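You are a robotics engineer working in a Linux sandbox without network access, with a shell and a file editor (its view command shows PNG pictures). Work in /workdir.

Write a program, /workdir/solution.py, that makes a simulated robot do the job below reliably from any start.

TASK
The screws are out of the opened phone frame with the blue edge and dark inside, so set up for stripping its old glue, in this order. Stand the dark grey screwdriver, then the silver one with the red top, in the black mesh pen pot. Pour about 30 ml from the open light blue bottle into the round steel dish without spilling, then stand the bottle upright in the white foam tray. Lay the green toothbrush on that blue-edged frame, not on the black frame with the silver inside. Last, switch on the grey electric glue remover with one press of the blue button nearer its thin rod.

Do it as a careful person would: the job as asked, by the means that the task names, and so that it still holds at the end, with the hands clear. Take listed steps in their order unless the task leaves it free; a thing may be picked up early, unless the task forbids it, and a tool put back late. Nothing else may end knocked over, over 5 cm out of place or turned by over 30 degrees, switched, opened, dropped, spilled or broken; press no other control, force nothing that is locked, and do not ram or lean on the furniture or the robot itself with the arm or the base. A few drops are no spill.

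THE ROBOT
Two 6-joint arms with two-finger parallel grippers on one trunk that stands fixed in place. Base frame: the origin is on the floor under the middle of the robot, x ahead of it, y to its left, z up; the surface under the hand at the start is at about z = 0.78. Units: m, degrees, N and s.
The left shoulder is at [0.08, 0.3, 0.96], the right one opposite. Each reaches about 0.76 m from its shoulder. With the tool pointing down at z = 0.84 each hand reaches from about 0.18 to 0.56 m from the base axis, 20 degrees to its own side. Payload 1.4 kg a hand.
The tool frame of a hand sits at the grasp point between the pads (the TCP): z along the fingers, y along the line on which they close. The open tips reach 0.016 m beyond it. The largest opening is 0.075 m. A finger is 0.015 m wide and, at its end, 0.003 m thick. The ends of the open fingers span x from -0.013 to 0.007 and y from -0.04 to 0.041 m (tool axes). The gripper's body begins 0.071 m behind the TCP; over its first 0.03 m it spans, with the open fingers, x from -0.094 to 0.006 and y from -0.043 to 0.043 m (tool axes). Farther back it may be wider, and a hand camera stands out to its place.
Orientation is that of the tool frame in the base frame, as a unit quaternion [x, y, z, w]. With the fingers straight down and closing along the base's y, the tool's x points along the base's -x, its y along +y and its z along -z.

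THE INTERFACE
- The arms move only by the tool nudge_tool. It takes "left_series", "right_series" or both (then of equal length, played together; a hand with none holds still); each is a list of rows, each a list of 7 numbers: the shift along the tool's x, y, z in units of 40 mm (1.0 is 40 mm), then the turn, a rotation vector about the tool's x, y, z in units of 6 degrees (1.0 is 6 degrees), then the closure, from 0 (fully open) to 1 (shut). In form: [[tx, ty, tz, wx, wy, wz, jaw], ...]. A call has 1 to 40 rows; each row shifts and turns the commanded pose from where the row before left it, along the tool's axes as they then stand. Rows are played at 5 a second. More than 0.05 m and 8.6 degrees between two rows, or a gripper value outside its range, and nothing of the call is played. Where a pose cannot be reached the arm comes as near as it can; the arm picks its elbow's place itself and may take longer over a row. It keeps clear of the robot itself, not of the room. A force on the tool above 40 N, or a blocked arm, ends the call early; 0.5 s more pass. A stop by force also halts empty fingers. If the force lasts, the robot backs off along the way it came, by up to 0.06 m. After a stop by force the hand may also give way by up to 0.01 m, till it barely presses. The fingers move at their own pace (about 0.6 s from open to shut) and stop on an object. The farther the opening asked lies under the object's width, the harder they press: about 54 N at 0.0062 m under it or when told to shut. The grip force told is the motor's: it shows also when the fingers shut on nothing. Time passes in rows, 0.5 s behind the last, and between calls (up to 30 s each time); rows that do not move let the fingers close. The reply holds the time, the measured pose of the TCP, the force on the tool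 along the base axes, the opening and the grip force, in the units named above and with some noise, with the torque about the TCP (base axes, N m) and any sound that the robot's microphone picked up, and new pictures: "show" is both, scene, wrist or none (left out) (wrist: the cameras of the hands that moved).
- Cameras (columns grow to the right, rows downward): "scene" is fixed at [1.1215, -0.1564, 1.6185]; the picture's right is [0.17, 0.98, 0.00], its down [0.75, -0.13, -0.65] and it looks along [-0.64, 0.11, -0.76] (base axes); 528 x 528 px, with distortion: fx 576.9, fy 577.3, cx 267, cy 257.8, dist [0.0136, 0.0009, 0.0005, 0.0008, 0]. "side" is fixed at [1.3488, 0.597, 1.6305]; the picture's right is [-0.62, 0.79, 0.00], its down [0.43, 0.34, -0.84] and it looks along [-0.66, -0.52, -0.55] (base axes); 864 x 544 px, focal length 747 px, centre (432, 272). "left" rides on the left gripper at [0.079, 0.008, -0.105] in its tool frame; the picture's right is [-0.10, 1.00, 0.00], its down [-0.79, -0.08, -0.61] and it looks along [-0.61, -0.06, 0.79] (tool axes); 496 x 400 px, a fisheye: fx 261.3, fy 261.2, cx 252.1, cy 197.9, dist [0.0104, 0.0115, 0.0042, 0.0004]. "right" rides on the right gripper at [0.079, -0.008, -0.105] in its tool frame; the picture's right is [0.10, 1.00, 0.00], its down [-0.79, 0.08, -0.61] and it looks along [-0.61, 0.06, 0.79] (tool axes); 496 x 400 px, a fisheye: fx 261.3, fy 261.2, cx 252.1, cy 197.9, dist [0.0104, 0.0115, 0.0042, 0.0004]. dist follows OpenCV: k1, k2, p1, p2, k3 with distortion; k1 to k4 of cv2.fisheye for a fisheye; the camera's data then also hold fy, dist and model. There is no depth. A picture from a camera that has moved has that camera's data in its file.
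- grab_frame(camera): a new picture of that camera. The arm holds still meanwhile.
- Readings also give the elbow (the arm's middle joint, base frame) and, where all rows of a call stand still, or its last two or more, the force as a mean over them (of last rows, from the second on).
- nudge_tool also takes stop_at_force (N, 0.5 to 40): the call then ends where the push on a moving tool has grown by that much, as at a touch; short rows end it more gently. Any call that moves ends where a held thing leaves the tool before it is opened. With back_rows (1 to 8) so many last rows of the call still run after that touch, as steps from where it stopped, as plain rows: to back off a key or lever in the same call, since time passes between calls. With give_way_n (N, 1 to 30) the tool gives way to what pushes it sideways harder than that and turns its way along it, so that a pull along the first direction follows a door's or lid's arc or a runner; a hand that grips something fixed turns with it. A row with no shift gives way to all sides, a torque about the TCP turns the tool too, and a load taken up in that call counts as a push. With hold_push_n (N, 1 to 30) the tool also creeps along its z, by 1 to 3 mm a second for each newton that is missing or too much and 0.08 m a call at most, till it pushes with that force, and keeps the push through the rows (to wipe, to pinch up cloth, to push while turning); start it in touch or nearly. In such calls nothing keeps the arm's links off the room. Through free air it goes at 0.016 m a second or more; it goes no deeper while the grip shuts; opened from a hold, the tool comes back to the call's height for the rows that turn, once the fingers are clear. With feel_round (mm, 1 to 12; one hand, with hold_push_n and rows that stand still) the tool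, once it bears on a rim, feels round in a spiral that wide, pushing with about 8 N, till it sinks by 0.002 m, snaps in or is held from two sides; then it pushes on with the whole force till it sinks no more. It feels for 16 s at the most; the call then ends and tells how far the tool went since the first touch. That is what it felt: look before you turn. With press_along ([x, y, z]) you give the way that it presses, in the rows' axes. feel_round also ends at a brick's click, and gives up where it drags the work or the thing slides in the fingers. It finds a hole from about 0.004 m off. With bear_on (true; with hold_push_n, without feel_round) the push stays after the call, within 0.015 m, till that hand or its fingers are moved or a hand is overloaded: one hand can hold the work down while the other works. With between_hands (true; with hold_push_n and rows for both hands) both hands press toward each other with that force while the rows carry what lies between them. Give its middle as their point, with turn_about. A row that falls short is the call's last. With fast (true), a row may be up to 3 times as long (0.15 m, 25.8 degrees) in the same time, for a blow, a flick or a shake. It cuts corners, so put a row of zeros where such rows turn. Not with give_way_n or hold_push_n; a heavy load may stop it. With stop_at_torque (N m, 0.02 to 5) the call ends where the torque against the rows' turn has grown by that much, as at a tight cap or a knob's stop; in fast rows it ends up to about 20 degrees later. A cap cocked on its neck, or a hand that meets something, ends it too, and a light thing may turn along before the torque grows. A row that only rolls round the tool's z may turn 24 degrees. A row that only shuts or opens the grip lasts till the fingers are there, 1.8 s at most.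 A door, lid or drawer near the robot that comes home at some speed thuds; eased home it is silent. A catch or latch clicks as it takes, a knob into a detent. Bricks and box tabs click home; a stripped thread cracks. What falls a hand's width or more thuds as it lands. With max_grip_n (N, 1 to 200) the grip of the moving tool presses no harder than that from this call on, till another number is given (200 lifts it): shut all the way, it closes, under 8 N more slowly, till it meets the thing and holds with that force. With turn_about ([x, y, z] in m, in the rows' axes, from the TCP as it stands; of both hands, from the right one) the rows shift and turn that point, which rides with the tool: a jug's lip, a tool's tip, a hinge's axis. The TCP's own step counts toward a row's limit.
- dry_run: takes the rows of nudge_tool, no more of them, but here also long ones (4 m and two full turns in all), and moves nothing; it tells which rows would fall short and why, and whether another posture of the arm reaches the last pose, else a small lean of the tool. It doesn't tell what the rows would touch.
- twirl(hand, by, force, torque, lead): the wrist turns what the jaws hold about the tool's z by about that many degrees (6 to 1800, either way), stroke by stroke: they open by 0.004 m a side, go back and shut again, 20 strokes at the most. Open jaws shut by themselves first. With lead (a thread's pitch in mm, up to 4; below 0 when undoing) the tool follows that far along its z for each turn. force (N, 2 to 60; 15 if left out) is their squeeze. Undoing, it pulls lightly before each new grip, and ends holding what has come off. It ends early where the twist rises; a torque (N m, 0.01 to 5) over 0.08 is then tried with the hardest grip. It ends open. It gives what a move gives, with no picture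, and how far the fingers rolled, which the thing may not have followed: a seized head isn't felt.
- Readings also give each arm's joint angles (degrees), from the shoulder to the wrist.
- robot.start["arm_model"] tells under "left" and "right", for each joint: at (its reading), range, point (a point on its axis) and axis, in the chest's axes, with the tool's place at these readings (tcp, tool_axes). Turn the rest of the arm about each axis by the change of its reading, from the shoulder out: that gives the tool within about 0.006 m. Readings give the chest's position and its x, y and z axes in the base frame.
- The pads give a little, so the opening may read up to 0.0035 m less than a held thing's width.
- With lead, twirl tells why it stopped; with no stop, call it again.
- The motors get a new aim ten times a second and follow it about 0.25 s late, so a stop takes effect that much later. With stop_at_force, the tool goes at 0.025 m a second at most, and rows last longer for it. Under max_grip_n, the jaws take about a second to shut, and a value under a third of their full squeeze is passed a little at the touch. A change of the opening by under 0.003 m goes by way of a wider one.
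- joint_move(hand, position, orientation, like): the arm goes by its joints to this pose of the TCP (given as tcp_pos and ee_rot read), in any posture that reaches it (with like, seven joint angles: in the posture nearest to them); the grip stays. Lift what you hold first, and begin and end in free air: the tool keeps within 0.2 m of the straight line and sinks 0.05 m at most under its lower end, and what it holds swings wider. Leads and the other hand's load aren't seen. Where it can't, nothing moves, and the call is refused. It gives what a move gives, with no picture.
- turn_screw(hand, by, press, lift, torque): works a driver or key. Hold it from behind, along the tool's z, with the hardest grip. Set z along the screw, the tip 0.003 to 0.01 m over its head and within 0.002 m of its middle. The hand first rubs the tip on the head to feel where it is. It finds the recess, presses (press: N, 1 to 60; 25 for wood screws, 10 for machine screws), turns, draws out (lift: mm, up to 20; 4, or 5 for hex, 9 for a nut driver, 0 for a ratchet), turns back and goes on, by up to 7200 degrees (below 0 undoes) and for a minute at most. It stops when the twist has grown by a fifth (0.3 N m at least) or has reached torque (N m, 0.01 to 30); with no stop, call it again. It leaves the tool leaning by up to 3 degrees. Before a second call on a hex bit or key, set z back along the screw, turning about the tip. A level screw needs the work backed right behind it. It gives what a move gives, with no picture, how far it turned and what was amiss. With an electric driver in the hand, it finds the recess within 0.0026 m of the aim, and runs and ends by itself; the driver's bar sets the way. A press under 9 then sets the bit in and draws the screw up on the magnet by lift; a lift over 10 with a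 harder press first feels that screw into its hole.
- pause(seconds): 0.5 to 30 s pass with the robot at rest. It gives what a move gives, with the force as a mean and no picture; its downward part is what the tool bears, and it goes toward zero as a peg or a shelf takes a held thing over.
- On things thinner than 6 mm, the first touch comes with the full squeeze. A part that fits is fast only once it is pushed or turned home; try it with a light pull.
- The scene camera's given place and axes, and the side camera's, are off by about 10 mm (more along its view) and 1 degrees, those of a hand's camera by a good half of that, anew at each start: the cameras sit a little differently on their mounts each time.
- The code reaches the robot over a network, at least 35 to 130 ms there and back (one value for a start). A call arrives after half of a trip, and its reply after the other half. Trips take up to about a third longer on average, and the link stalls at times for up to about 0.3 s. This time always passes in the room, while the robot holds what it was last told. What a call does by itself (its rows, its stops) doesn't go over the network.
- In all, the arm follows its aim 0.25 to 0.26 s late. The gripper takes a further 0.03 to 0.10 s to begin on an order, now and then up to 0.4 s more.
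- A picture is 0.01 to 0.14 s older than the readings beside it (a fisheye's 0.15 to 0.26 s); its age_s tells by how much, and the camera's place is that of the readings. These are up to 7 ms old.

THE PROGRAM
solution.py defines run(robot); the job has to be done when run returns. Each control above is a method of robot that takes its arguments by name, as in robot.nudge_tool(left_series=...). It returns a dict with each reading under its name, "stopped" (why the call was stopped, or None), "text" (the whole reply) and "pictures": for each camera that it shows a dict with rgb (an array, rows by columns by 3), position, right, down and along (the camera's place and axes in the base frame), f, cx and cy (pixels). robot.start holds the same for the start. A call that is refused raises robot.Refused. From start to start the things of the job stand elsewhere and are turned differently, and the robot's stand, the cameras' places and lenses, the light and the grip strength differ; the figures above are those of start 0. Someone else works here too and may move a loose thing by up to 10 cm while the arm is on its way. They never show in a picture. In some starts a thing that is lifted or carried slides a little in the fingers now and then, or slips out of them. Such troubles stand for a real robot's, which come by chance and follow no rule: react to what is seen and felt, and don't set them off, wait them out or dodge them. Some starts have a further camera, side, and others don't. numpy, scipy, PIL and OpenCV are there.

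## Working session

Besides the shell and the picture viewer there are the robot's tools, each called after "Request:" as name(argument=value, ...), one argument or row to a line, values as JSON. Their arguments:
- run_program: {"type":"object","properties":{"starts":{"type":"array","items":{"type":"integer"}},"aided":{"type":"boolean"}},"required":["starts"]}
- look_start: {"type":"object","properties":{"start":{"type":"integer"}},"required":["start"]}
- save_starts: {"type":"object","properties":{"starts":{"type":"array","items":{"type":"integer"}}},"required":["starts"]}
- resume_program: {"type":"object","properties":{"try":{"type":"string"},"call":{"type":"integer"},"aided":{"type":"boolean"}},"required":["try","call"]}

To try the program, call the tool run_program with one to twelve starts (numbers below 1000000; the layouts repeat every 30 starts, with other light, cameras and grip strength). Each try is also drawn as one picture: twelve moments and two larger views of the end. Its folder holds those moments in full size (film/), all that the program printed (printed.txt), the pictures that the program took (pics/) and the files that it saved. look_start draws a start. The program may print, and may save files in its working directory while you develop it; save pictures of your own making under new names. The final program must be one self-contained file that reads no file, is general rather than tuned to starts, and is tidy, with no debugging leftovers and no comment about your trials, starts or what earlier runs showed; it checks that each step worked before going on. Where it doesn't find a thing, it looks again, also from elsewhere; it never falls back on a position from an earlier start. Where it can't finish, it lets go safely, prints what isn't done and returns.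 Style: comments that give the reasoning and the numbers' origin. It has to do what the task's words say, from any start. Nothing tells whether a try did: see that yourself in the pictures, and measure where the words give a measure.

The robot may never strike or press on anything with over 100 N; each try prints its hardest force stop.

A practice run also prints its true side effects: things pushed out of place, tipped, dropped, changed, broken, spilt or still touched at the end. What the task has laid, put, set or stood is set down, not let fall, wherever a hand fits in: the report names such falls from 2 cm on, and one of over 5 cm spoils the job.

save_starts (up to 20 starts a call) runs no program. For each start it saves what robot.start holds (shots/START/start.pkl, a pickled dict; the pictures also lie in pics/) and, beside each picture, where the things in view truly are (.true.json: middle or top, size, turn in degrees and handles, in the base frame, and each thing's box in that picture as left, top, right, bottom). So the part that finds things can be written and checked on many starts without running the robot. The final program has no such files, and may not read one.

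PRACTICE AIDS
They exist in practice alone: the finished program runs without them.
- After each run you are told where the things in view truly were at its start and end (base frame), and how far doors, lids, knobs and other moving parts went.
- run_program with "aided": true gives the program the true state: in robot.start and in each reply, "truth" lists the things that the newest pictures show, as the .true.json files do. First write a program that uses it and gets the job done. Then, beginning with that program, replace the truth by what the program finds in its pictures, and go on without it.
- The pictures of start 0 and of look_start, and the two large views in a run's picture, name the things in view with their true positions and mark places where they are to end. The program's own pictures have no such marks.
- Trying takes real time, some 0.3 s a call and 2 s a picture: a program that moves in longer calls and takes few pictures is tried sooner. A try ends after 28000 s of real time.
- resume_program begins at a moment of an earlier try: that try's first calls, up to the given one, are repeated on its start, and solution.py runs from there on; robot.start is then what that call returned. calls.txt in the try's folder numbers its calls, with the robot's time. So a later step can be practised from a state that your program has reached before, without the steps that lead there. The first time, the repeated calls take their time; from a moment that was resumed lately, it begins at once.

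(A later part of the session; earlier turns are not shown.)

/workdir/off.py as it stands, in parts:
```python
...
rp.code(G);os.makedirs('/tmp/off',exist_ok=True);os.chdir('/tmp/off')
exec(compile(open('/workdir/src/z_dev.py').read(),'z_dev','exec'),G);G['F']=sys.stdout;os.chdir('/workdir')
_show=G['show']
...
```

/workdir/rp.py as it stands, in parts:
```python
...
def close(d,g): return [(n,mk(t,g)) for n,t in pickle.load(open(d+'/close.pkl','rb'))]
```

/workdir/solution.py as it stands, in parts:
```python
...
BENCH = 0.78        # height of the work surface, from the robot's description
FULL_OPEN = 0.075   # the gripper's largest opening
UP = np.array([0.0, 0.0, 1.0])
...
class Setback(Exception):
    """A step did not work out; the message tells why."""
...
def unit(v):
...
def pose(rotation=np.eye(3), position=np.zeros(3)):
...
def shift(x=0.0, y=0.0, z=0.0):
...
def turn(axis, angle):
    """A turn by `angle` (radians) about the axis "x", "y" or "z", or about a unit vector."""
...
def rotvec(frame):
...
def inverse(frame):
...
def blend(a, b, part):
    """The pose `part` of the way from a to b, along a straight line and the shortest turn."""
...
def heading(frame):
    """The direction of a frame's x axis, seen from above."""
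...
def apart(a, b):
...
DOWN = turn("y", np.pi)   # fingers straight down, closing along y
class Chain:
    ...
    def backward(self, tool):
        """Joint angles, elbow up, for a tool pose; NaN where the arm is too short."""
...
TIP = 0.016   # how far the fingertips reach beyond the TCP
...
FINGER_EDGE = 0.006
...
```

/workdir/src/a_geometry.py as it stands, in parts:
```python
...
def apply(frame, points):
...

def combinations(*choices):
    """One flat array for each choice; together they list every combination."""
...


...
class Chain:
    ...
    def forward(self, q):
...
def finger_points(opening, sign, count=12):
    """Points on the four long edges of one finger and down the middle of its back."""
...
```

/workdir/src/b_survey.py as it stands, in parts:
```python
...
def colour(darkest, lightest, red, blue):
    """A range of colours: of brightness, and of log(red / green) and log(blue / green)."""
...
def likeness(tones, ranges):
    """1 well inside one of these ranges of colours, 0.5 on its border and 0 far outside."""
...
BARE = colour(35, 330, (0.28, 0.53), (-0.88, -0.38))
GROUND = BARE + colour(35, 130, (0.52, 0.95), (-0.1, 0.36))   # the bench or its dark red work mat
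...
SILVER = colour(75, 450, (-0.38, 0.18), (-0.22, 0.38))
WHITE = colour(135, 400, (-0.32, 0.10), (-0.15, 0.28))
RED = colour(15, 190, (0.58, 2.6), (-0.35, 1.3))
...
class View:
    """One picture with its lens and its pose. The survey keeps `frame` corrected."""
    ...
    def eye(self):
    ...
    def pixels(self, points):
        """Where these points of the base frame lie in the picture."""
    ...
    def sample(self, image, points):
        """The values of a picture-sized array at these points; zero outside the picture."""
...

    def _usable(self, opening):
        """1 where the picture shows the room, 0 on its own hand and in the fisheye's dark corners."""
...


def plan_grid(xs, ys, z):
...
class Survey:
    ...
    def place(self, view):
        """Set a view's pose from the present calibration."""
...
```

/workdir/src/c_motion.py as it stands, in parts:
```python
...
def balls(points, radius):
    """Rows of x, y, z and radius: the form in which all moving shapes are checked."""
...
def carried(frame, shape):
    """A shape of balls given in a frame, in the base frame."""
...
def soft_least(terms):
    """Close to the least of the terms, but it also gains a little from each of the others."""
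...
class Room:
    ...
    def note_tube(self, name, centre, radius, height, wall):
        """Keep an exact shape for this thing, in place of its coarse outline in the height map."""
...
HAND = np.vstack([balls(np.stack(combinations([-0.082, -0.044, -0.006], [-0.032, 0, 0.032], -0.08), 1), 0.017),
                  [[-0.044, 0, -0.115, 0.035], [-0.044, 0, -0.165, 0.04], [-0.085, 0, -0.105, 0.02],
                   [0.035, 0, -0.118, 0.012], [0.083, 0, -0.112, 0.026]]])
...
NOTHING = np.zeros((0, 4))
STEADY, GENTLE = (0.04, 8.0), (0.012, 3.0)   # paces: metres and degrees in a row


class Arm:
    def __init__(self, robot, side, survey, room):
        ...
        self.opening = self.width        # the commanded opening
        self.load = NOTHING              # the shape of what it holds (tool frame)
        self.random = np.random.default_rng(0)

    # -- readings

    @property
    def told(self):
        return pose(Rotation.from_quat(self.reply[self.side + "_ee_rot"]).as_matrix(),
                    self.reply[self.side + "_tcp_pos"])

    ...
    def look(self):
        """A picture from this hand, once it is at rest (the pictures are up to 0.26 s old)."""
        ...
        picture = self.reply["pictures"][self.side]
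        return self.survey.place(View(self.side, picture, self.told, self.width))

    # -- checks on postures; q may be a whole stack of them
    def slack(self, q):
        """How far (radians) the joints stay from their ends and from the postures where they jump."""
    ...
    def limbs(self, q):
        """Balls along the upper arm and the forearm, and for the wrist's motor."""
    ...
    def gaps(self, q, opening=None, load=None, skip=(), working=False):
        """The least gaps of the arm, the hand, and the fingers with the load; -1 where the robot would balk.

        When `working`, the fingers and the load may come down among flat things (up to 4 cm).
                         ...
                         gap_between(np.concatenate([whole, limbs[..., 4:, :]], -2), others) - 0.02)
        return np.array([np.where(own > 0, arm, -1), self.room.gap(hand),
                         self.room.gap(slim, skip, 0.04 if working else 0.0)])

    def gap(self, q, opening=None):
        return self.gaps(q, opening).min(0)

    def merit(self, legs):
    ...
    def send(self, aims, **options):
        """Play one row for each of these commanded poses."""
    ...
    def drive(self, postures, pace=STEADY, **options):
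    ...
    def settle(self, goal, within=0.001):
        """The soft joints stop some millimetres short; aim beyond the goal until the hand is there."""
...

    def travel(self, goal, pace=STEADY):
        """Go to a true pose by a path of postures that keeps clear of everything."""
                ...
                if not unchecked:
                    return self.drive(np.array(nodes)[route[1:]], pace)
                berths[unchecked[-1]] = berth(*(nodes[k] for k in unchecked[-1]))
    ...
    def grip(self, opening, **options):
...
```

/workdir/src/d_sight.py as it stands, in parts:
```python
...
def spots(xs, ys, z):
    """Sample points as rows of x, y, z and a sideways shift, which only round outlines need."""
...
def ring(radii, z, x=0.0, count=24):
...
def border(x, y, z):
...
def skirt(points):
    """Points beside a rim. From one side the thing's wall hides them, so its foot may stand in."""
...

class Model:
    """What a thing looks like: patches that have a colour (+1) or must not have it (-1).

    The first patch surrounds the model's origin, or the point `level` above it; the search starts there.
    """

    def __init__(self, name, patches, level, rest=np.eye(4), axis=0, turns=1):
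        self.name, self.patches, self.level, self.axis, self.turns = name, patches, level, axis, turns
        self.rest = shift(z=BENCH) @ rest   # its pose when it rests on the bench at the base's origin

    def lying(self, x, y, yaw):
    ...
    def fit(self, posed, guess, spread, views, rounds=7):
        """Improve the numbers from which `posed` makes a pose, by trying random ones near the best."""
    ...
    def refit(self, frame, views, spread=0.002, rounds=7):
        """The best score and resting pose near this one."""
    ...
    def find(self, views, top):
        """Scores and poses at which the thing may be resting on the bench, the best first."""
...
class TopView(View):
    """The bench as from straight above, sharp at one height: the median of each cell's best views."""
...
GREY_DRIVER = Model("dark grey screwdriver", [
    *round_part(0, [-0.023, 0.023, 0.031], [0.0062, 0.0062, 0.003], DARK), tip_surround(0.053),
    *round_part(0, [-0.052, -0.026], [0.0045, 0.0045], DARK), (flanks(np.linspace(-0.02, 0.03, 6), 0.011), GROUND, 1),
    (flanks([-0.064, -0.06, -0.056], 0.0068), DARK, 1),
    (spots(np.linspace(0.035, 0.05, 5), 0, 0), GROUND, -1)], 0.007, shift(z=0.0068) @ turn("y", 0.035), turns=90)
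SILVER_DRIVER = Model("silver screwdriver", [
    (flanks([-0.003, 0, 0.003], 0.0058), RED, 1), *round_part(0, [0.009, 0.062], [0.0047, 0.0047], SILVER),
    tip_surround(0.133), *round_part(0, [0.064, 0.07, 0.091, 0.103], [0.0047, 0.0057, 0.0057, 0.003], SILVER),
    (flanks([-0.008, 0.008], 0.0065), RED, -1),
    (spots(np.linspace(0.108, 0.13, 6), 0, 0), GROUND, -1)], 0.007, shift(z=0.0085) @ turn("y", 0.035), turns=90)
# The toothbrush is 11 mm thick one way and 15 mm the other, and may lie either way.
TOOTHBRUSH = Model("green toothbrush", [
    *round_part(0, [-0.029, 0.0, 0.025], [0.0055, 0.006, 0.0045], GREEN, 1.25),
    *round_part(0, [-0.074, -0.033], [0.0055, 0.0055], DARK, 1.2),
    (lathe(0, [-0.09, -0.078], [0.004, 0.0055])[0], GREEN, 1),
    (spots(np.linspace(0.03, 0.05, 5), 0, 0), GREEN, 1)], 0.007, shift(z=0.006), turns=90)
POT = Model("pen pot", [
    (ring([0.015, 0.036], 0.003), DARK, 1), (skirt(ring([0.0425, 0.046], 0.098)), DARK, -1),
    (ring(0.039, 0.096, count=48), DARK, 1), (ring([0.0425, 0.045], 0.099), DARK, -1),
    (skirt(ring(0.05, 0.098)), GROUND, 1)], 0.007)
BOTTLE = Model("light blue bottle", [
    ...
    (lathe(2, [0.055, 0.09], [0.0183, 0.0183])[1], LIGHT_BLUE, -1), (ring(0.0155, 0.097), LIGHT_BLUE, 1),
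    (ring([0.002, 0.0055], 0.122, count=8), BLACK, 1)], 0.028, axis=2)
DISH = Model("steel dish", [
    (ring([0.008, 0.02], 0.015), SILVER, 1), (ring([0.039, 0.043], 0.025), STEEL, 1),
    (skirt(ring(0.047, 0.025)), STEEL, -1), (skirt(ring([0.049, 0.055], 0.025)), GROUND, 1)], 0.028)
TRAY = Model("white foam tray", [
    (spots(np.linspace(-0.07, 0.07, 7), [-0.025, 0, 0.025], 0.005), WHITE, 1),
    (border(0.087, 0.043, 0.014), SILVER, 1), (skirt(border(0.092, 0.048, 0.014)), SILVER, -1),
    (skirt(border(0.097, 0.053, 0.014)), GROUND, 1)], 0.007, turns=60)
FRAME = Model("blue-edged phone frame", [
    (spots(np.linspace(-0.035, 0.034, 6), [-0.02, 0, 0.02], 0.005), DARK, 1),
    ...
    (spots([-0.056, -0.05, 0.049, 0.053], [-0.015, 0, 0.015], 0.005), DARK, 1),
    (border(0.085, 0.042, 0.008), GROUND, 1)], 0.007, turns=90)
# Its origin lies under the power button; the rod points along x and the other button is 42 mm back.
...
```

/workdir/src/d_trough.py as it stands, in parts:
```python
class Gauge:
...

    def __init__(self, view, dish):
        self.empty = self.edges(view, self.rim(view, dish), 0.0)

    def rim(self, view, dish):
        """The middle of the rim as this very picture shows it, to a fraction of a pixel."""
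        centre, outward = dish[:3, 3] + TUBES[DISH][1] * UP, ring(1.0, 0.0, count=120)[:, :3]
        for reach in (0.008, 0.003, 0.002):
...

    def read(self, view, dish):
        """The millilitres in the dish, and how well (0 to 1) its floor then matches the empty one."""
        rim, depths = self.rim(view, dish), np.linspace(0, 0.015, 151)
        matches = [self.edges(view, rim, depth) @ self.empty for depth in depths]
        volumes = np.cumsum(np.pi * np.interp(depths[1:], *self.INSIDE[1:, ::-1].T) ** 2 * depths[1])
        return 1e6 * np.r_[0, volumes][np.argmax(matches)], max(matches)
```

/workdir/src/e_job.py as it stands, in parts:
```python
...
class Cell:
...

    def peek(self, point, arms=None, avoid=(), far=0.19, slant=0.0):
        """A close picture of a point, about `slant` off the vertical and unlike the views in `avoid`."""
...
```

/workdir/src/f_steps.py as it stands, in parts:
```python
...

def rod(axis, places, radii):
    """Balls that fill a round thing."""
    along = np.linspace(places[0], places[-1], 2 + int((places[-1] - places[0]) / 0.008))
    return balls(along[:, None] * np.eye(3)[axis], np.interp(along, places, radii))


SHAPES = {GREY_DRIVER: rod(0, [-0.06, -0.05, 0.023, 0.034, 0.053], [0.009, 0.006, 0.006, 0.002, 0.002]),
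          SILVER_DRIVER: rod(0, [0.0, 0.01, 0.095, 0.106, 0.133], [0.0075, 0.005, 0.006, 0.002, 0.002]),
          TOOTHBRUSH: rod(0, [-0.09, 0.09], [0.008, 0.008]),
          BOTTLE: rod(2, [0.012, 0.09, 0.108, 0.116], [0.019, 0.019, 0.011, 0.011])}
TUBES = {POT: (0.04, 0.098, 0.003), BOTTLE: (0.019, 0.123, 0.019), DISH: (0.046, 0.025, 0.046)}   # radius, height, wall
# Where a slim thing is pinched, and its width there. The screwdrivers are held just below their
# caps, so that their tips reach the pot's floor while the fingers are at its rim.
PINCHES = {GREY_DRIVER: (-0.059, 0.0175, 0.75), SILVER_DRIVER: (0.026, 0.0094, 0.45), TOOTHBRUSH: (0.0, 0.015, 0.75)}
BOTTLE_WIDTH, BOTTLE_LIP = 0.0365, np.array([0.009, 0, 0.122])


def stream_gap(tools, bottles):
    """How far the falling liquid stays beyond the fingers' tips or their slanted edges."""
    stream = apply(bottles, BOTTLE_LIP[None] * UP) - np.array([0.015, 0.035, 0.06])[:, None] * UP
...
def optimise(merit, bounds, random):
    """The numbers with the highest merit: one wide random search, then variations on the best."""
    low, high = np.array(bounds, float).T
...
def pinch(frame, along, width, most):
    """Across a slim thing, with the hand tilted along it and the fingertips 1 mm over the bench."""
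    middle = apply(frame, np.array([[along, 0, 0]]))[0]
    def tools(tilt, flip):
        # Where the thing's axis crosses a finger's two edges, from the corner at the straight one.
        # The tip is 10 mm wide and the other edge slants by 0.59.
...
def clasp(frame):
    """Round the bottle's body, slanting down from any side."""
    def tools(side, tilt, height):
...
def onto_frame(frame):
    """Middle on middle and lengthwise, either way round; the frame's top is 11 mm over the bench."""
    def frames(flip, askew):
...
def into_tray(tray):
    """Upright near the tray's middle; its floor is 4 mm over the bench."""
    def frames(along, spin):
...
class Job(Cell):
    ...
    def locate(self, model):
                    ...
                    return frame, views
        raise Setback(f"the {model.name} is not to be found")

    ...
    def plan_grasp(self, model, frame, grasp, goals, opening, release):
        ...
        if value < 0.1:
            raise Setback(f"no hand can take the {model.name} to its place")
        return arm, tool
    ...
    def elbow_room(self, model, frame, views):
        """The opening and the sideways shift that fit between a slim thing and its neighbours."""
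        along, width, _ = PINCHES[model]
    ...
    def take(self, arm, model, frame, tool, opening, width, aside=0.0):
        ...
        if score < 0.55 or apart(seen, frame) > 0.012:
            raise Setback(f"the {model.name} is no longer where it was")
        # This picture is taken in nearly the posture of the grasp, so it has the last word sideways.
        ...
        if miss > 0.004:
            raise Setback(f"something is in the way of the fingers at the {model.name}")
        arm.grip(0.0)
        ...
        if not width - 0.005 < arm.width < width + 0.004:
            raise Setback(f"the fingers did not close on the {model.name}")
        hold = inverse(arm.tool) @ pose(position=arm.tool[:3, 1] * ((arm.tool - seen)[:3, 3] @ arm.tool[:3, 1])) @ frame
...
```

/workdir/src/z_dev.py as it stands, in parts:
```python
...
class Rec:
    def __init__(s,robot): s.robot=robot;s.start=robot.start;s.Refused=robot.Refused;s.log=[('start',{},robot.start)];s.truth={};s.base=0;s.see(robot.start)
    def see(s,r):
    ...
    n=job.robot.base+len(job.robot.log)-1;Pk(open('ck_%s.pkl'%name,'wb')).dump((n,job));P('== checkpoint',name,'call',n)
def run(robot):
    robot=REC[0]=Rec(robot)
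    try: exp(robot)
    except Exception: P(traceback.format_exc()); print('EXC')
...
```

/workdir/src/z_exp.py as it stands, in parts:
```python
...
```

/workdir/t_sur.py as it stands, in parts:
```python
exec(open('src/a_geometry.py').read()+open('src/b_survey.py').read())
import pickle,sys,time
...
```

View /workdir/start0/pics/000_scene.png

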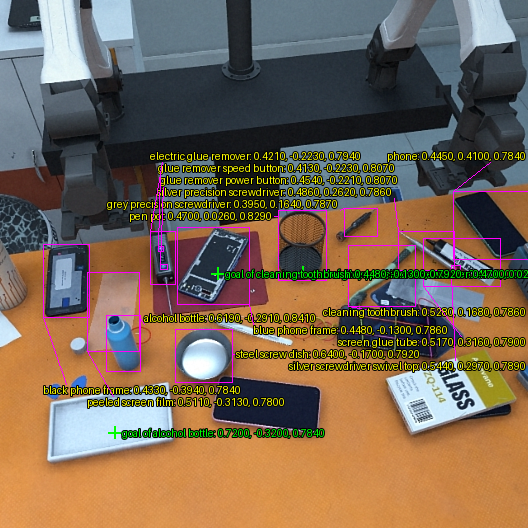

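```bash
cd /workdir && cat runs/013_start0/out.txt | cut -c1-170 | grep -v truth; cat sheet.py rp.py mock.py t_plan.py
```

```text
  36   45 dark grey screwdriver (391.7 173.1 786.8 |126)
  36   45 silver screwdriver (536.6 310.9 788.5 |-147)
  36   45 green toothbrush (522.5 180.3 786.0 |-54)
  36   45 pen pot (470.5 37.9 780.0 |0)
  36   45 light blue bottle (629.6 -273.4 780.0 |0)
  36   45 steel dish (644.7 -152.1 780.0 |0)
  36   45 white foam tray (730.1 -299.4 780.0 |-89)
  36   45 blue-edged phone frame (453.2 -119.8 780.0 |-31)
  36   45 glue remover (462.2 -208.7 780.0 |5)
== checkpoint stand_grey_driver call 36
  40   46 locate pen pot 0.8257 (408.9 25.4 780.0 |0)
  44   46 locate pen pot 0.9146 (407.1 24.8 780.0 |0)
  48   46 locate dark grey screwdriver 0.8925 (391.2 172.9 786.8 |127)
  48   46 room 0.0355 0.0000
  49   47 plan dark grey screwdriver left 0.5403 [ 0.353  0.711 -1.391  0.391 -3.142  0.025  0.   ]
  49   47 plan dark grey screwdriver right -11.0000 [ 0.423  0.418  0.485  0.27  -0.854  0.011  0.   ]
  51   47 hover dark grey screwdriver 0.9477 (392.8 168.9 786.8 |126)
  58   47 down dark grey screwdriver 0.0030 (425.6 126.9 799.5 |127)
  59   47 shut dark grey screwdriver 0.0171
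  61   47 lifted dark grey screwdriver 0.0171 <v001 left>
  61   47 put dark grey screwdriver left 0.5876 [-1.471  0.397 -3.133  0.026  0.   ]
  66   48 above dark grey screwdriver 0.0171 <v002 left> <v003 scene> <v004 side>
  72   48 there dark grey screwdriver 0.0013 <v005 left> <v006 scene> <v007 side>
  77   48 after <v008 left>
== checkpoint stand_silver_driver call 77
  81   48 locate pen pot 0.9104 (408.4 19.8 780.0 |0)
  85   49 locate silver screwdriver 0.9405 (534.8 312.8 788.5 |-147)
  85   49 room 0.0214 0.0030
  86   50 plan silver screwdriver left 0.5240 [-0.05   0.776 -1.677  0.205 -1.951  0.019  0.019]
  86   50 plan silver screwdriver right -11.0000 [-0.066  0.551  0.168  0.246  2.672  0.016 -0.007]
  88   50 hover silver screwdriver 0.9751 (536.3 313.4 788.5 |-147)
  98   50 down silver screwdriver 0.0007 (513.5 295.3 797.0 |-147)
  99   50 shut silver screwdriver 0.0086
 101   50 lifted silver screwdriver 0.0086 <v009 left>
 101   51 put silver screwdriver left 0.5400 [-1.619  0.2   -1.974  0.018  0.019]
 106   51 above silver screwdriver 0.0086 <v010 left> <v011 scene> <v012 side>
 112   51 there silver screwdriver 0.0009 <v013 left> <v014 scene> <v015 side>
 117   51 after <v016 left>
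== checkpoint lay_toothbrush call 117
 122   52 locate blue-edged phone frame 0.9740 (453.1 -118.3 780.0 |-32)
 127   52 locate green toothbrush 0.9355 (523.2 181.2 786.0 |-54)
 127   52 room 0.0270 -0.0030
 128   52 plan green toothbrush left 1.0704 [0.506 0.19  0.474 0.2  ]
 128   53 plan green toothbrush right -11.0000 [-0.179  0.746  0.733 -0.186]
 130   53 hover green toothbrush 0.9324 (523.0 179.9 786.0 |-54)
 139   53 down green toothbrush 0.0022 (516.2 183.5 795.8 |126)
 140   53 shut green toothbrush 0.0125
 142   53 lifted green toothbrush 0.0125 <v017 left>
 142   53 put green toothbrush left 1.1335 [0.194 0.2  ]
 147   53 above green toothbrush 0.0125 <v018 left> <v019 scene> <v020 side>
 153   54 there green toothbrush 0.0015 <v021 left> <v022 scene> <v023 side>
 158   54 after <v024 left>
== checkpoint switch_on call 158
 163   54 locate glue remover 0.9517 (462.1 -209.2 780.0 |5)
 164   54 plan left -10.2592 [ 1.171  0.445 -0.3  ]
 164   54 plan right 1.1497 [-1.    -0.     0.001]
 166   55 hover glue remover 0.9833 (462.0 -207.2 780.0 |5)
 176   55 press 0.0020 [ 0.    -0.001  0.004]  [-0.3, -0.2, 1.3]
 177   55 press 0.0040 [ 0.    -0.     0.002]  [-0.8, -0.2, 2.0]
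 178   55 press 0.0060 [-0. -0. -0.]  [-1.6, -1.1, 2.7]
 179   55 press 0.0080 [ 0.001 -0.    -0.001]  [0.4, 0.4, 1.0]
 180   55 press 0.0100 [ 0.001  0.    -0.003]  [0.1, -0.2, 1.2]
   [call 181] None {'heard': 'click'}
 181   55 press 0.0120 [ 0.001  0.    -0.004]  [0.2, 0.0, 2.2]
 182   55 press 0.0140 [ 0.001 -0.    -0.004]  [-0.1, -0.8, 2.2]
 183   55 press 0.0160 [ 0.001 -0.    -0.004]  [0.3, -0.8, 4.2]
 184   55 press 0.0180 [ 0.001  0.    -0.004]  [0.1, -0.9, 3.8]
 187   55 after <v025 right>
== checkpoint end call 187
import sys,cv2,numpy as np
d=sys.argv[1];ims=[]
for a in sys.argv[3:]:
    im=cv2.imread(f'{d}/v{int(a):03d}.png' if a.isdigit() else f'{d}/{a}');im=cv2.resize(im,None,fx=400/im.shape[0],fy=400/im.shape[0],interpolation=cv2.INTER_AREA)
    o=np.zeros((400,496,3),np.uint8);w=im.shape[1];im=im[:,max(0,(w-496)//2):][:,:496];o[:,:im.shape[1]]=im;cv2.putText(o,a,(5,20),0,.6,(0,255,255),2);ims.append(o)
n=int(sys.argv[2])
while len(ims)%n: ims.append(0*ims[0])
cv2.imwrite('view/s.png',np.vstack([np.hstack(ims[i:i+n]) for i in range(0,len(ims),n)]))
"""replay a recorded try offline: rp.load(dir) -> robot ; rp.code() -> namespace"""
import pickle,glob,numpy as np
np.set_printoptions(suppress=True,precision=3,linewidth=200)
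class End(BaseException): pass
class Replay:
    class Refused(Exception): pass
    def __init__(s,d):
        s.log=pickle.load(open(d+'/log.pkl','rb'));s.start=s.log[0][2];s.i=0
    def __getattr__(s,n):
        def f(**k):
            s.i+=1
            if s.i>=len(s.log): raise End(f'log ended, wants {n}')
            if s.log[s.i][0]!=n: raise End(f'call {s.i}: wants {n}, log has {s.log[s.i][0]}')
            return s.log[s.i][2]
        return f
def code(g=None):
    g={} if g is None else g
    for f in sorted(glob.glob('/workdir/src/[a-y]_*.py')): exec(compile(open(f).read(),f,'exec'),g)
    return g
def last(s): return sorted(glob.glob(f'/workdir/runs/*_start{s}'))[-1]
def views(d,g):
    out=[]
    for cam,lens,tt,tool,frame,us in pickle.load(open(d+'/views.pkl','rb')):
        v=g['View'](cam,lens,tt,0.075);v.tool,v.frame=tool,frame;out.append(v)
    return out
def mk(t,g):
    cam,lens,tt,tool,frame,us=t;v=g['View'](cam,lens,tt,0.075);v.tool,v.frame=tool,frame;return v
def close(d,g): return [(n,mk(t,g)) for n,t in pickle.load(open(d+'/close.pkl','rb'))]
"""kinematic stand-in for planning tests (no pictures beyond the start's)"""
import pickle,copy,numpy as np,rp
class Mock:
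    class Refused(Exception): pass
    def __init__(s,n,g):
        s.g=g;s.start=pickle.load(open(f'/workdir/shots/{n}/start.pkl','rb'));s.r=dict(s.start);s.trace=[]
        s.ch={k:g['Chain'](s.start,k) for k in ('left','right')}
    def nudge_tool(s,**k):
        g=s.g;R=g['Rotation'];r=dict(s.r)
        for side in('left','right'):
            if side+'_series' not in k: continue
            T=g['pose'](R.from_quat(r[side+'_ee_rot']).as_matrix(),r[side+'_tcp_pos'])
            for row in k[side+'_series']:
                row=np.array(row);assert np.linalg.norm(row[:3])<=1.25 and np.linalg.norm(row[3:6])<=8.6/6
                T=T@g['twist'](np.r_[np.radians(row[3:6]*6),row[:3]*.04]);s.trace.append((side,s.ch[side].backward(T)))
            r[side+'_tcp_pos']=T[:3,3];r[side+'_ee_rot']=R.from_matrix(T[:3,:3]).as_quat();r[side+'_grip_width']=.075*(1-row[6])
            r[side+'_joint angles']=np.insert(np.degrees(s.ch[side].backward(T)),2,0)
        s.r=r;return r
import rp,sys,time,numpy as np,tab,mock
g=rp.code(globals())
def note(*a): print('   ',*[x.name if isinstance(x,Model) else np.round(x,2) if not isinstance(x,str) else x for x in a])
def truth_places(s):
    T=tab.truth(s);out={}
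    for m,n,off,dy in ((GREY_DRIVER,'grey precision screwdriver',0,0),(SILVER_DRIVER,'silver precision screwdriver',-.069,0),(TOOTHBRUSH,'cleaning toothbrush',0,0),(POT,'pen pot',0,0),(BOTTLE,'alcohol bottle',0,0),(DISH,'steel screw dish',0,0),(TRAY,'foam screen tray',0,0),(FRAME,'blue phone frame',0,90)):
        t=T[n];y=np.radians(t['yaw']+dy);c=t.get('centre',t.get('top'))
        out[m]=m.lying(c[0]+off*np.cos(y),c[1]+off*np.sin(y),y)
    return out
def setup(s):
    j=Job(mock.Mock(s,globals()));h=np.load('runs/012_start0/h.npy');T0,T=tab.truth(0)['blue phone frame']['centre'],tab.truth(s)['blue phone frame']['centre']
    h[(np.hypot(j.room.xs[:,None]-.62,j.room.ys+.29)<.07)]=0;h[(np.hypot(j.room.xs[:,None]-.47,j.room.ys-.026)<.06)]=0
    if s%30==15:
        X=np.stack(np.broadcast_arrays(j.room.xs[:,None]-T[0],j.room.ys-T[1]),-1)@turn('z',np.pi/4)[:2,:2].T+T0[:2]
        h=ndimage.map_coordinates(h,np.moveaxis((X-[j.room.xs[0],j.room.ys[0]])/.008,-1,0),order=0)
    else: h=ndimage.shift(h,(np.array(T)-T0)[:2]/.008,order=0)
    j.room.set_heights(h)
    for m,f in truth_places(s).items(): j.note(m,f)
    for a in j.arms.values(): a.drive([a.chain.backward(j.rest_pose(a))])
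    return j
if __name__=='__main__':
  for s in map(int,sys.argv[1:]):
    j=setup(s);pl=j.places;print(s);t=time.time()
    for m,goal in ((GREY_DRIVER,into_pot(pl[POT],GREY_DRIVER)),(SILVER_DRIVER,into_pot(pl[POT],SILVER_DRIVER)),(TOOTHBRUSH,onto_frame(pl[FRAME]))):
        try: j.plan_grasp(m,pl[m],pinch(pl[m],*PINCHES[m]),[goal],.025,.028)
        except Setback as e: print(e)
    try: j.plan_grasp(BOTTLE,pl[BOTTLE],clasp(pl[BOTTLE]),[over_dish(pl[DISH]),into_tray(pl[TRAY])],.07,.06)
    except Setback as e: print(e)
    print(time.time()-t)
```

```bash
cd /workdir && python3 sheet.py runs/013_start0 4 1 2 3 8 9 10 11 16 17 18 24 25
```

```text
(no output)
```

View /workdir/view/s.png

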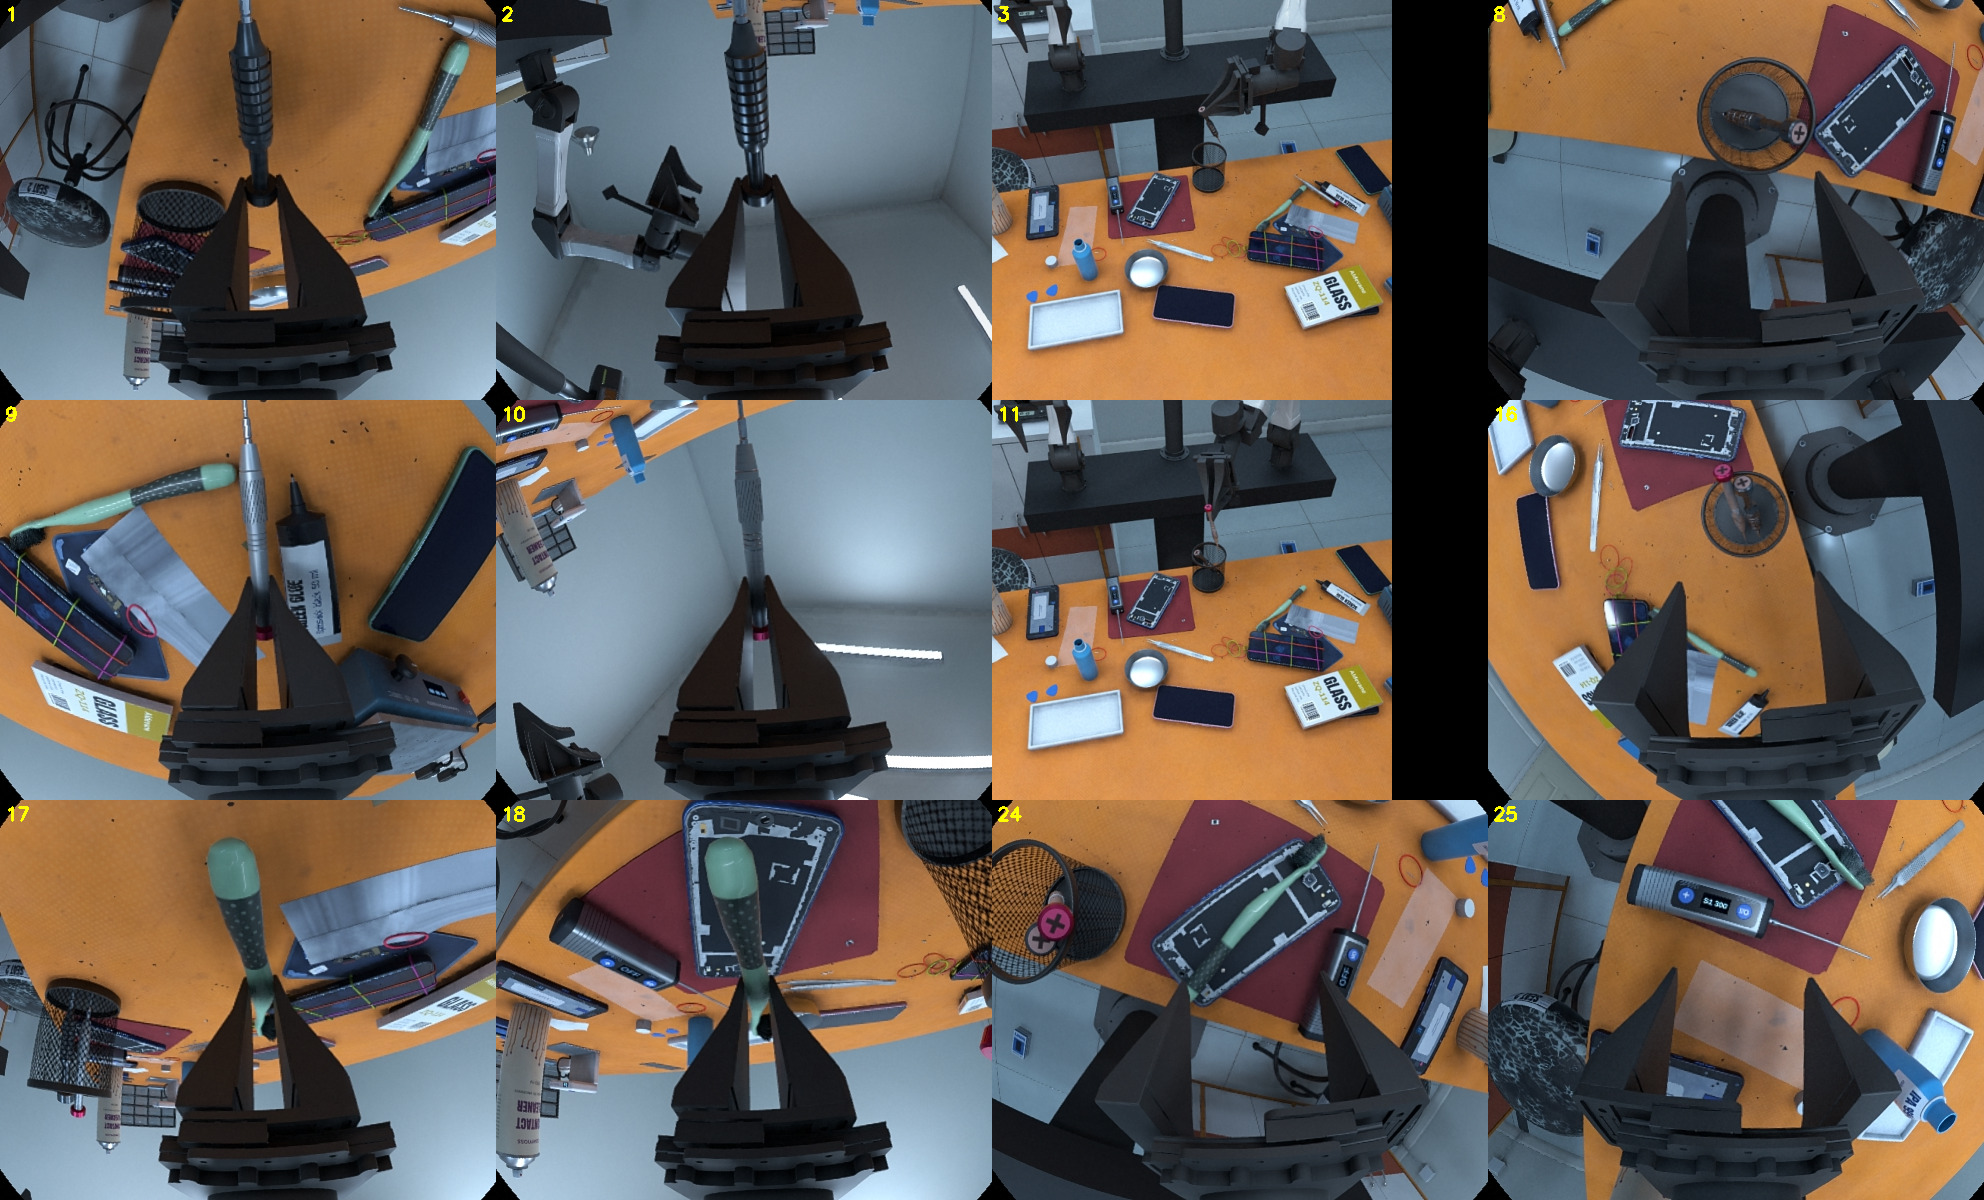

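```bash
cd /workdir && cp -r src src_old && git init -q 2>/dev/null; python3 - <<'EOF'
import re
def sub(path, old, new, count=1):
    s=open(path).read(); assert s.count(old)>=1, (path, old); open(path,'w').write(s.replace(old,new,count))

# ---- geometry
sub('src/a_geometry.py','''def combinations(''','''def drift(a, b):
    """How far a thing has moved between two poses, at its worst end."""
    ends = np.array([[-0.06, 0, 0], [0.06, 0, 0]])
    return np.linalg.norm(apply(a, ends) - apply(b, ends), axis=-1).max(-1)


def combinations(''')

# ---- views
sub('src/b_survey.py','''    def _usable(self, opening):''','''    def hide(self, shape):
        """Leave out of all fits what lies behind these balls (rows of x, y, z and radius)."""
        lines = shape[:, :3] - self.eye
        far = np.linalg.norm(lines, axis=1)
        ahead = lines @ self.frame[:3, 2] > 0.3 * far
        shown = np.ones(self.usable.shape, np.float32)
        for centre, radius in zip(self.pixels(shape[ahead, :3]), self.lens["f"] * shape[ahead, 3] / far[ahead]):
            cv2.circle(shown, tuple(int(k) for k in centre), int(1.2 * radius) + 3, 0, -1)
        self.tones[..., 3] *= shown
        self.ground = self.ground * shown
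        return self

    def _usable(self, opening):''')

# ---- arm
sub('src/c_motion.py','''STEADY, GENTLE = (0.04, 8.0), (0.012, 3.0)   # paces: metres and degrees in a row
''','''# Paces, as metres and degrees in a row.
STEADY, LOADED, GENTLE, CREEP = (0.04, 8.0), (0.025, 5.0), (0.012, 3.0), (0.006, 1.5)
SAFE_TILT = np.radians(56)   # the bottle's narrow neck keeps even a full load in up to about 70 degrees
''')
sub('src/c_motion.py','''        self.load = NOTHING              # the shape of what it holds (tool frame)
        self.random = np.random.default_rng(0)
''','''        self.random = np.random.default_rng(0)
        self.carry(None)

    def carry(self, thing, hold=np.eye(4)):
        """Note what the hand holds, and that thing's pose in the tool frame."""
        self.thing, self.hold = thing, hold
        self.load = carried(hold, thing.shape) if thing else NOTHING
''')
sub('src/c_motion.py','''        return self.survey.place(View(self.side, picture, self.told, self.width))
''','''        view = self.survey.place(View(self.side, picture, self.told, self.width))
        return view.hide(np.vstack([carried(self.tool, self.load), self.other.bulk()]))

    def bulk(self):
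        """Balls that cover the whole arm and its load."""
        fingers = balls(np.vstack([finger_points(self.width, sign, 6) for sign in (-1, 1)]), 0.008)
        return np.vstack([self.limbs(self.q), carried(self.tool, np.vstack([HAND, fingers, self.load]))])
''')
sub('src/c_motion.py','''        """The least gaps of the arm, the hand, and the fingers with the load; -1 where the robot would balk.
''','''        """The least gaps of the arm, the hand, and the fingers with the load; below 0 where the robot would balk.
''')
sub('src/c_motion.py','np.where(own > 0, arm, -1), self.room.gap(hand)','np.where(own > 0, arm, np.minimum(arm, own)), self.room.gap(hand)')
sub('src/c_motion.py','''        return self.gaps(q, opening).min(0)
''','''        """The least gap of all; below 0 also where an open bottle in the hand would lean too far."""
        gap = self.gaps(q, opening).min(0)
        if self.thing and self.thing.open:
            margin = (self.chain.forward(q) @ self.hold)[..., 2, 2] - np.cos(SAFE_TILT)
            gap = np.where(margin > 0, gap, np.minimum(gap, 0.2 * margin))
        return gap
''')
sub('src/c_motion.py','''    def travel(self, goal, pace=STEADY):''','''    def travel(self, goal):''')
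sub('src/c_motion.py','''return self.drive(np.array(nodes)[route[1:]], pace)''','''return self.drive(np.array(nodes)[route[1:]], LOADED if self.thing else STEADY)''')
EOF
grep -n "def balls" -B4 src/c_motion.py | head; cat runs/013_start0/calls.txt | sed -n '1,3p;36,80p' | cut -c1-150
```

```text
3-# ---------------------------------------------------------------------------
4-# What the arms must keep clear of
5-# ---------------------------------------------------------------------------
6-
7:def balls(points, radius):
1 0.3 s dry_run
2 2.9 s nudge_tool
3 3.0 s dry_run
36 99.9 s nudge_tool
37 128.4 s nudge_tool
38 129.2 s nudge_tool
39 131.7 s nudge_tool
40 132.5 s nudge_tool
41 135.3 s nudge_tool
42 136.1 s nudge_tool
43 138.6 s nudge_tool
44 139.3 s nudge_tool
45 142.9 s nudge_tool
46 143.7 s nudge_tool
47 145.7 s nudge_tool
48 146.5 s nudge_tool
49 149.8 s nudge_tool
50 153.3 s nudge_tool
51 154.1 s nudge_tool
52 155.1 s nudge_tool
53 155.9 s nudge_tool
54 156.9 s nudge_tool
55 157.6 s nudge_tool
56 158.4 s nudge_tool
57 159.2 s nudge_tool
58 159.9 s nudge_tool
59 160.9 s nudge_tool
60 162.5 s nudge_tool
61 163.3 s nudge_tool
62 167.5 s nudge_tool
63 168.5 s nudge_tool
64 169.2 s nudge_tool
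65 169.3 s grab_frame
66 169.5 s grab_frame
67 172.0 s nudge_tool
68 172.7 s nudge_tool
69 173.5 s nudge_tool
70 174.3 s nudge_tool
71 174.4 s grab_frame
72 174.5 s grab_frame
73 175.6 s nudge_tool
74 176.6 s nudge_tool
75 179.2 s nudge_tool
76 184.5 s nudge_tool
77 185.2 s nudge_tool
78 186.6 s nudge_tool
79 187.4 s nudge_tool
80 189.9 s nudge_tool
```

```bash
cd /workdir && git mv -k src/d_trough.py src/d_tray.py 2>/dev/null; mv src/d_trough.py src/e_gauge.py; mv src/e_job.py src/f_cell.py; rm src/f_steps.py src/z_probe.py src/z_pour.py; python3 - <<'EOF'
def sub(path, old, new, count=1):
    s=open(path).read(); assert s.count(old)>=1, (path, old); open(path,'w').write(s.replace(old,new,count))
p='src/d_sight.py'
sub('src/c_motion.py','self.thing.open','self.thing.spills')
sub(p,'''class Model:
    """What a thing looks like: patches that have a colour (+1) or must not have it (-1).

    The first patch surrounds the model's origin, or the point `level` above it; the search starts there.
    """

    def __init__(self, name, patches, level, rest=np.eye(4), axis=0, turns=1):
        self.name, self.patches, self.level, self.axis, self.turns = name, patches, level, axis, turns
''','''def rod(axis, places, radii):
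    """Balls that fill a round thing."""
    along = np.linspace(places[0], places[-1], 2 + int((places[-1] - places[0]) / 0.008))
    return balls(along[:, None] * np.eye(3)[axis], np.interp(along, places, radii))


class Model:
    """A kind of thing. Its look is made of patches that have a colour (+1) or must not have it (-1).

    The first patch surrounds the model's origin, or the point `level` above it; the search starts
    there and tries so many `turns`. A thing to be carried has a `shape`, and a tall one a `tube`.
    """

    def __init__(self, name, patches, level=0.007, rest=np.eye(4), axis=0, turns=1,
                 shape=np.zeros((1, 4)), tube=None, spills=False):
        self.name, self.patches, self.level, self.axis, self.turns = name, patches, level, axis, turns
        self.shape, self.tube, self.spills = shape, tube, spills
''')
sub(p,'''    (spots(np.linspace(0.035, 0.05, 5), 0, 0), GROUND, -1)], 0.007, shift(z=0.0068) @ turn("y", 0.035), turns=90)''',
'''    (spots(np.linspace(0.035, 0.05, 5), 0, 0), GROUND, -1)], rest=shift(z=0.0068) @ turn("y", 0.035), turns=90,
    shape=rod(0, [-0.06, -0.05, 0.023, 0.034, 0.053], [0.009, 0.006, 0.006, 0.002, 0.002]))''')
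sub(p,'''    (spots(np.linspace(0.108, 0.13, 6), 0, 0), GROUND, -1)], 0.007, shift(z=0.0085) @ turn("y", 0.035), turns=90)''',
'''    (spots(np.linspace(0.108, 0.13, 6), 0, 0), GROUND, -1)], rest=shift(z=0.0085) @ turn("y", 0.035), turns=90,
    shape=rod(0, [0.0, 0.01, 0.095, 0.106, 0.133], [0.0075, 0.005, 0.006, 0.002, 0.002]))''')
sub(p,'''GREEN, 1)], 0.007, shift(z=0.006), turns=90)''','''GREEN, 1)], rest=shift(z=0.006), turns=90,
    shape=rod(0, [-0.09, 0.09], [0.008, 0.008]))''')
sub(p,'''    (skirt(ring(0.05, 0.098)), GROUND, 1)], 0.007)''','''    (skirt(ring(0.05, 0.098)), GROUND, 1)], tube=(0.04, 0.098, 0.003))''')
sub(p,'''BLACK, 1)], 0.028, axis=2)''','''BLACK, 1)], 0.028, axis=2, spills=True,
    shape=rod(2, [0.012, 0.09, 0.108, 0.116], [0.019, 0.019, 0.011, 0.011]), tube=(0.019, 0.123, 0.019))''')
sub(p,'''GROUND, 1)], 0.028)
TRAY''','''GROUND, 1)], 0.028,
    tube=(0.046, 0.025, 0.046))
TRAY''')
sub(p,'GROUND, 1)], 0.007, turns=60)','GROUND, 1)], turns=60)')
sub(p,'(border(0.085, 0.042, 0.008), GROUND, 1)], 0.007, turns=90)','(border(0.085, 0.042, 0.008), GROUND, 1)], turns=90)')
s=open(p).read()+'''

def face(radii, x):
    """Rings on a screwdriver's end."""
    return ring(radii, x, count=16)[:, [2, 0, 1, 3]]


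# The same things as they look in their places. In the pot, the caps' faces show: the grey driver's
# is light with a dark edge, and the silver one's is red. Both have a dark cross in the middle.
POTTED = {
    GREY_DRIVER: Model(GREY_DRIVER.name, [
        (face([0.005, 0.006], -0.066), CAP, 1), (face(0.0083, -0.065), CAP, -1), (face(0.0008, -0.066), CAP, -1)]),
    SILVER_DRIVER: Model(SILVER_DRIVER.name, [
        (face([0.0045, 0.006], -0.004), RED, 1), (face(0.0095, -0.002), RED, -1)])}
LAID_BRUSH = Model(TOOTHBRUSH.name, [TOOTHBRUSH.patches[k] for k in (0, 1, 2, 4, 5)], rest=shift(z=0.017), turns=90)
STOOD_BOTTLE = Model(BOTTLE.name, [patch for patch in BOTTLE.patches if patch[1] is not GROUND],
                     0.028, shift(z=0.004), axis=2)
'''
open(p,'w').write(s)
sub('src/b_survey.py','WHITE = colour','CAP = colour(85, 450, (-0.38, 0.3), (-0.22, 0.38))\nWHITE = colour')

p='src/e_gauge.py'
sub(p,'TUBES[DISH][1]','DISH.tube[1]')
sub(p,'''    def __init__(self, view, dish):
        self.empty = self.edges(view, self.rim(view, dish), 0.0)
''','''    def __init__(self, view, dish, known):
        """Take a picture with a `known` amount as the reference. Later ones must be from the same place."""
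        self.camera, self.lookout = view.camera, pose(position=-dish[:3, 3]) @ view.tool
        self.depths = np.linspace(0, 0.015, 151)
        areas = np.pi * np.interp(self.depths[1:], *self.INSIDE[1:, ::-1].T) ** 2
        self.volumes = 1e6 * self.depths[1] * np.r_[0, np.cumsum(areas)]
        self.reference = self.edges(view, self.rim(view, dish), np.interp(known, self.volumes, self.depths))
''')
s=open(p).read();i=s.index('    def read(')
open(p,'w').write(s[:i]+'''    def read(self, view, dish):
        """The millilitres in the dish, and how well (0 to 1) its floor then matches the reference."""
        rim = self.rim(view, dish)
        matches = [self.edges(view, rim, depth) @ self.reference for depth in self.depths]
        return self.volumes[np.argmax(matches)], max(matches)
''')

p='src/f_cell.py'
s=open(p).read();i=s.index('    def peek(')
open(p,'w').write(s[:i]+'''    def watch(self):
        """New pictures from the fixed cameras, without what the arms hide."""
        bulk = np.vstack([arm.bulk() for arm in self.arms.values()])
        return [view.hide(bulk) for view in self.overview()]

    def viewpoint(self, arms, point, slant, leeway=1.1, far=0.19, avoid=()):
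        """An arm and its pose for a close view of a point: `slant` off the vertical, unlike those in `avoid`."""
        best = []
        for arm in arms:
            size, draw = 20000 if arm.thing else 1500, arm.random.uniform
            ray = turn("z", draw(-np.pi, np.pi, size)) @ turn("y", draw(max(slant - leeway, 0), min(slant + leeway, 1.1), size))
            away = far * draw(1, 1.6, size)
            # The point is to lie in the picture's upper half, clear of the fingers and beside any load.
            beside = draw(0.45, 0.6, size) * np.sign(draw(-1, 1, size)) * bool(arm.thing)
            tools = (pose(position=point) @ ray @ shift(z=away) @ turn("z", draw(-np.pi, np.pi, size))
                     @ DOWN @ turn("x", beside) @ turn("y", 0.36) @ shift(-0.079, 0, 0.105))
            q = arm.chain.backward(tools)
            good = np.flatnonzero(arm.slack(q) > 0.08)
            good = good[arm.gap(q[good], None if arm.thing else FULL_OPEN) > 0.03] if len(good) else good
            for k in good:
                line = ray[k, :3, 2]
                alike = max([line @ unit(view.eye - point) for view in avoid], default=0)
                best.append((abs(np.arccos(line[2]) - slant) + 4 * away[k] + 6 * max(alike - 0.8, 0)
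                             + 0.1 * abs(q[k] - arm.q).max() + 0.3 * bool(arm.thing), arm, tools[k]))
        if not best:
            raise Setback("no hand can get a close view")
        return min(best, key=lambda option: option[0])[1:]

    def peek(self, point, slant=0.0, **options):
        """A close picture of a point, by whichever hand has the better view."""
        arm, tool = self.viewpoint(self.arms.values(), point, slant, **options)
        self.park(arm.other)
        if not arm.thing:
            arm.opening = FULL_OPEN
        arm.travel(tool)
        return arm.look()
''')
EOF
cat > src/g_ways.py <<'EOF'


# ---------------------------------------------------------------------------
# Ways to grasp and to put down. Each is a function of a few free numbers, with their bounds.
# ---------------------------------------------------------------------------

# Where a slim thing is pinched, its width there, and how far the hand may tilt along it. The screwdrivers
# are held at or just below their caps, so that their tips reach the pot's floor with the fingers at its rim.
PINCHES = {GREY_DRIVER: (-0.059, 0.0175, 0.75), SILVER_DRIVER: (0.026, 0.0094, 0.45), TOOTHBRUSH: (0.0, 0.015, 0.75)}
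WIDTHS = {BOTTLE: 0.0365, **{model: width for model, (_, width, _) in PINCHES.items()}}
BOTTLE_LIP = np.array([0.009, 0, 0.122])
ENTRY_TILT = 50   # degrees; pouring begins and ends here, well before anything flows


def optimise(merit, bounds, random):
    """The numbers with the highest merit: one wide random search, then variations on the best."""
    low, high = np.array(bounds, float).T
    trials = random.uniform(low, high, (1000 * len(low), len(low)))
    for spread in np.geomspace(0.1, 0.012, 4 + len(low)):
        values = merit(trials.T)
        best = trials[np.argsort(-values)[:10]]
        if values.max() < -5:   # nothing is even within reach
            break
        trials = np.repeat(best, 20, 0) + spread * (high - low) * random.normal(size=(200, len(low)))
        leap = random.random(trials.shape) < 0.5 / len(low)
        trials = np.where(leap, random.uniform(low, high, trials.shape), np.clip(trials, low, high))
        trials[::20] = best
    return values.max(), best[0]


def pinch(model, frame):
    """Across a slim thing, with the hand tilted along it and the fingertips 1 mm over the bench."""
    along, _, most = PINCHES[model]
    middle = apply(frame, np.array([[along, 0, 0]]))[0]

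    def tools(tilt, flip):
        # Where the thing's axis crosses a finger's two edges, from the corner at the straight one.
        # The tip is 10 mm wide and the other edge slants by 0.59.
        up = middle[2] - BENCH - 0.001 + 0.01 * np.minimum(np.sin(tilt), 0)
        ends = up * np.tan(tilt), (up - 0.01 * np.sin(tilt)) * np.tan(tilt - 0.59) - 0.01 * np.cos(tilt)
        return (pose(position=middle) @ turn("z", heading(frame) + np.pi * np.round(flip))
                @ shift(x=np.mean(ends, 0), z=-up) @ turn("y", -tilt) @ DOWN @ shift(x=-FINGER_EDGE, z=-TIP))
    return tools, [(-min(most, 0.6), most), (0, 1)]


def clasp(frame):
    """Round the bottle's body, slanting down from any side."""
    def tools(side, tilt, height):
        return (pose(position=frame[:3, 3]) @ turn("z", side) @ shift(z=height) @ turn("y", -tilt)
                @ DOWN @ shift(x=0.002, z=-0.002))
    return tools, [(-np.pi, np.pi), (0.8, 1.2), (0.05, 0.08)]


def standing(pot, model, direction, lean, spin, back, aside):
    """A screwdriver with its tip just over the pot's floor (4 mm thick), leaning toward `direction`."""
    return (pose(position=pot[:3, 3]) @ turn("z", direction) @ shift(-back, aside, 0.006) @ turn("y", lean)
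            @ turn("z", spin) @ turn("y", np.pi / 2) @ shift(x=-model.shape[-1, 0]))


def into_pot(pot, model):
    """Straight down, leaning a little so that the hand stays outside the rim."""
    def frames(*numbers):
        return shift(z=np.array([0.115, 0.03, 0])) @ standing(pot, model, *numbers)[..., None, :, :]
    aside = 0.0 if model is GREY_DRIVER else 0.022   # the second one goes beside the first
    return frames, [(-np.pi, np.pi), (0.2, 0.4), (-np.pi, np.pi), (0.005, 0.028), (-aside, aside)]


def onto_frame(frame):
    """Middle on middle and lengthwise, either way round; the frame's top is 11 mm over the bench."""
    def frames(flip, askew):
        laid = frame @ turn("z", np.pi * np.round(flip) + askew) @ shift(z=0.011 + 0.007)
        return laid[..., None, :, :] @ shift(z=np.array([0.04, 0]))
    return frames, [(0, 1), (-0.08, 0.08)]


def into_tray(tray):
    """Upright near the tray's middle; its floor is 4 mm over the bench."""
    def frames(along, spin):
        return (tray @ shift(x=along, z=0.003) @ turn("z", spin))[..., None, :, :] @ shift(z=np.array([0.05, 0]))
    return frames, [(-0.025, 0.025), (-np.pi, np.pi)]


def onto_bench(places):
    """Down onto one of these resting poses."""
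    def frames(number):
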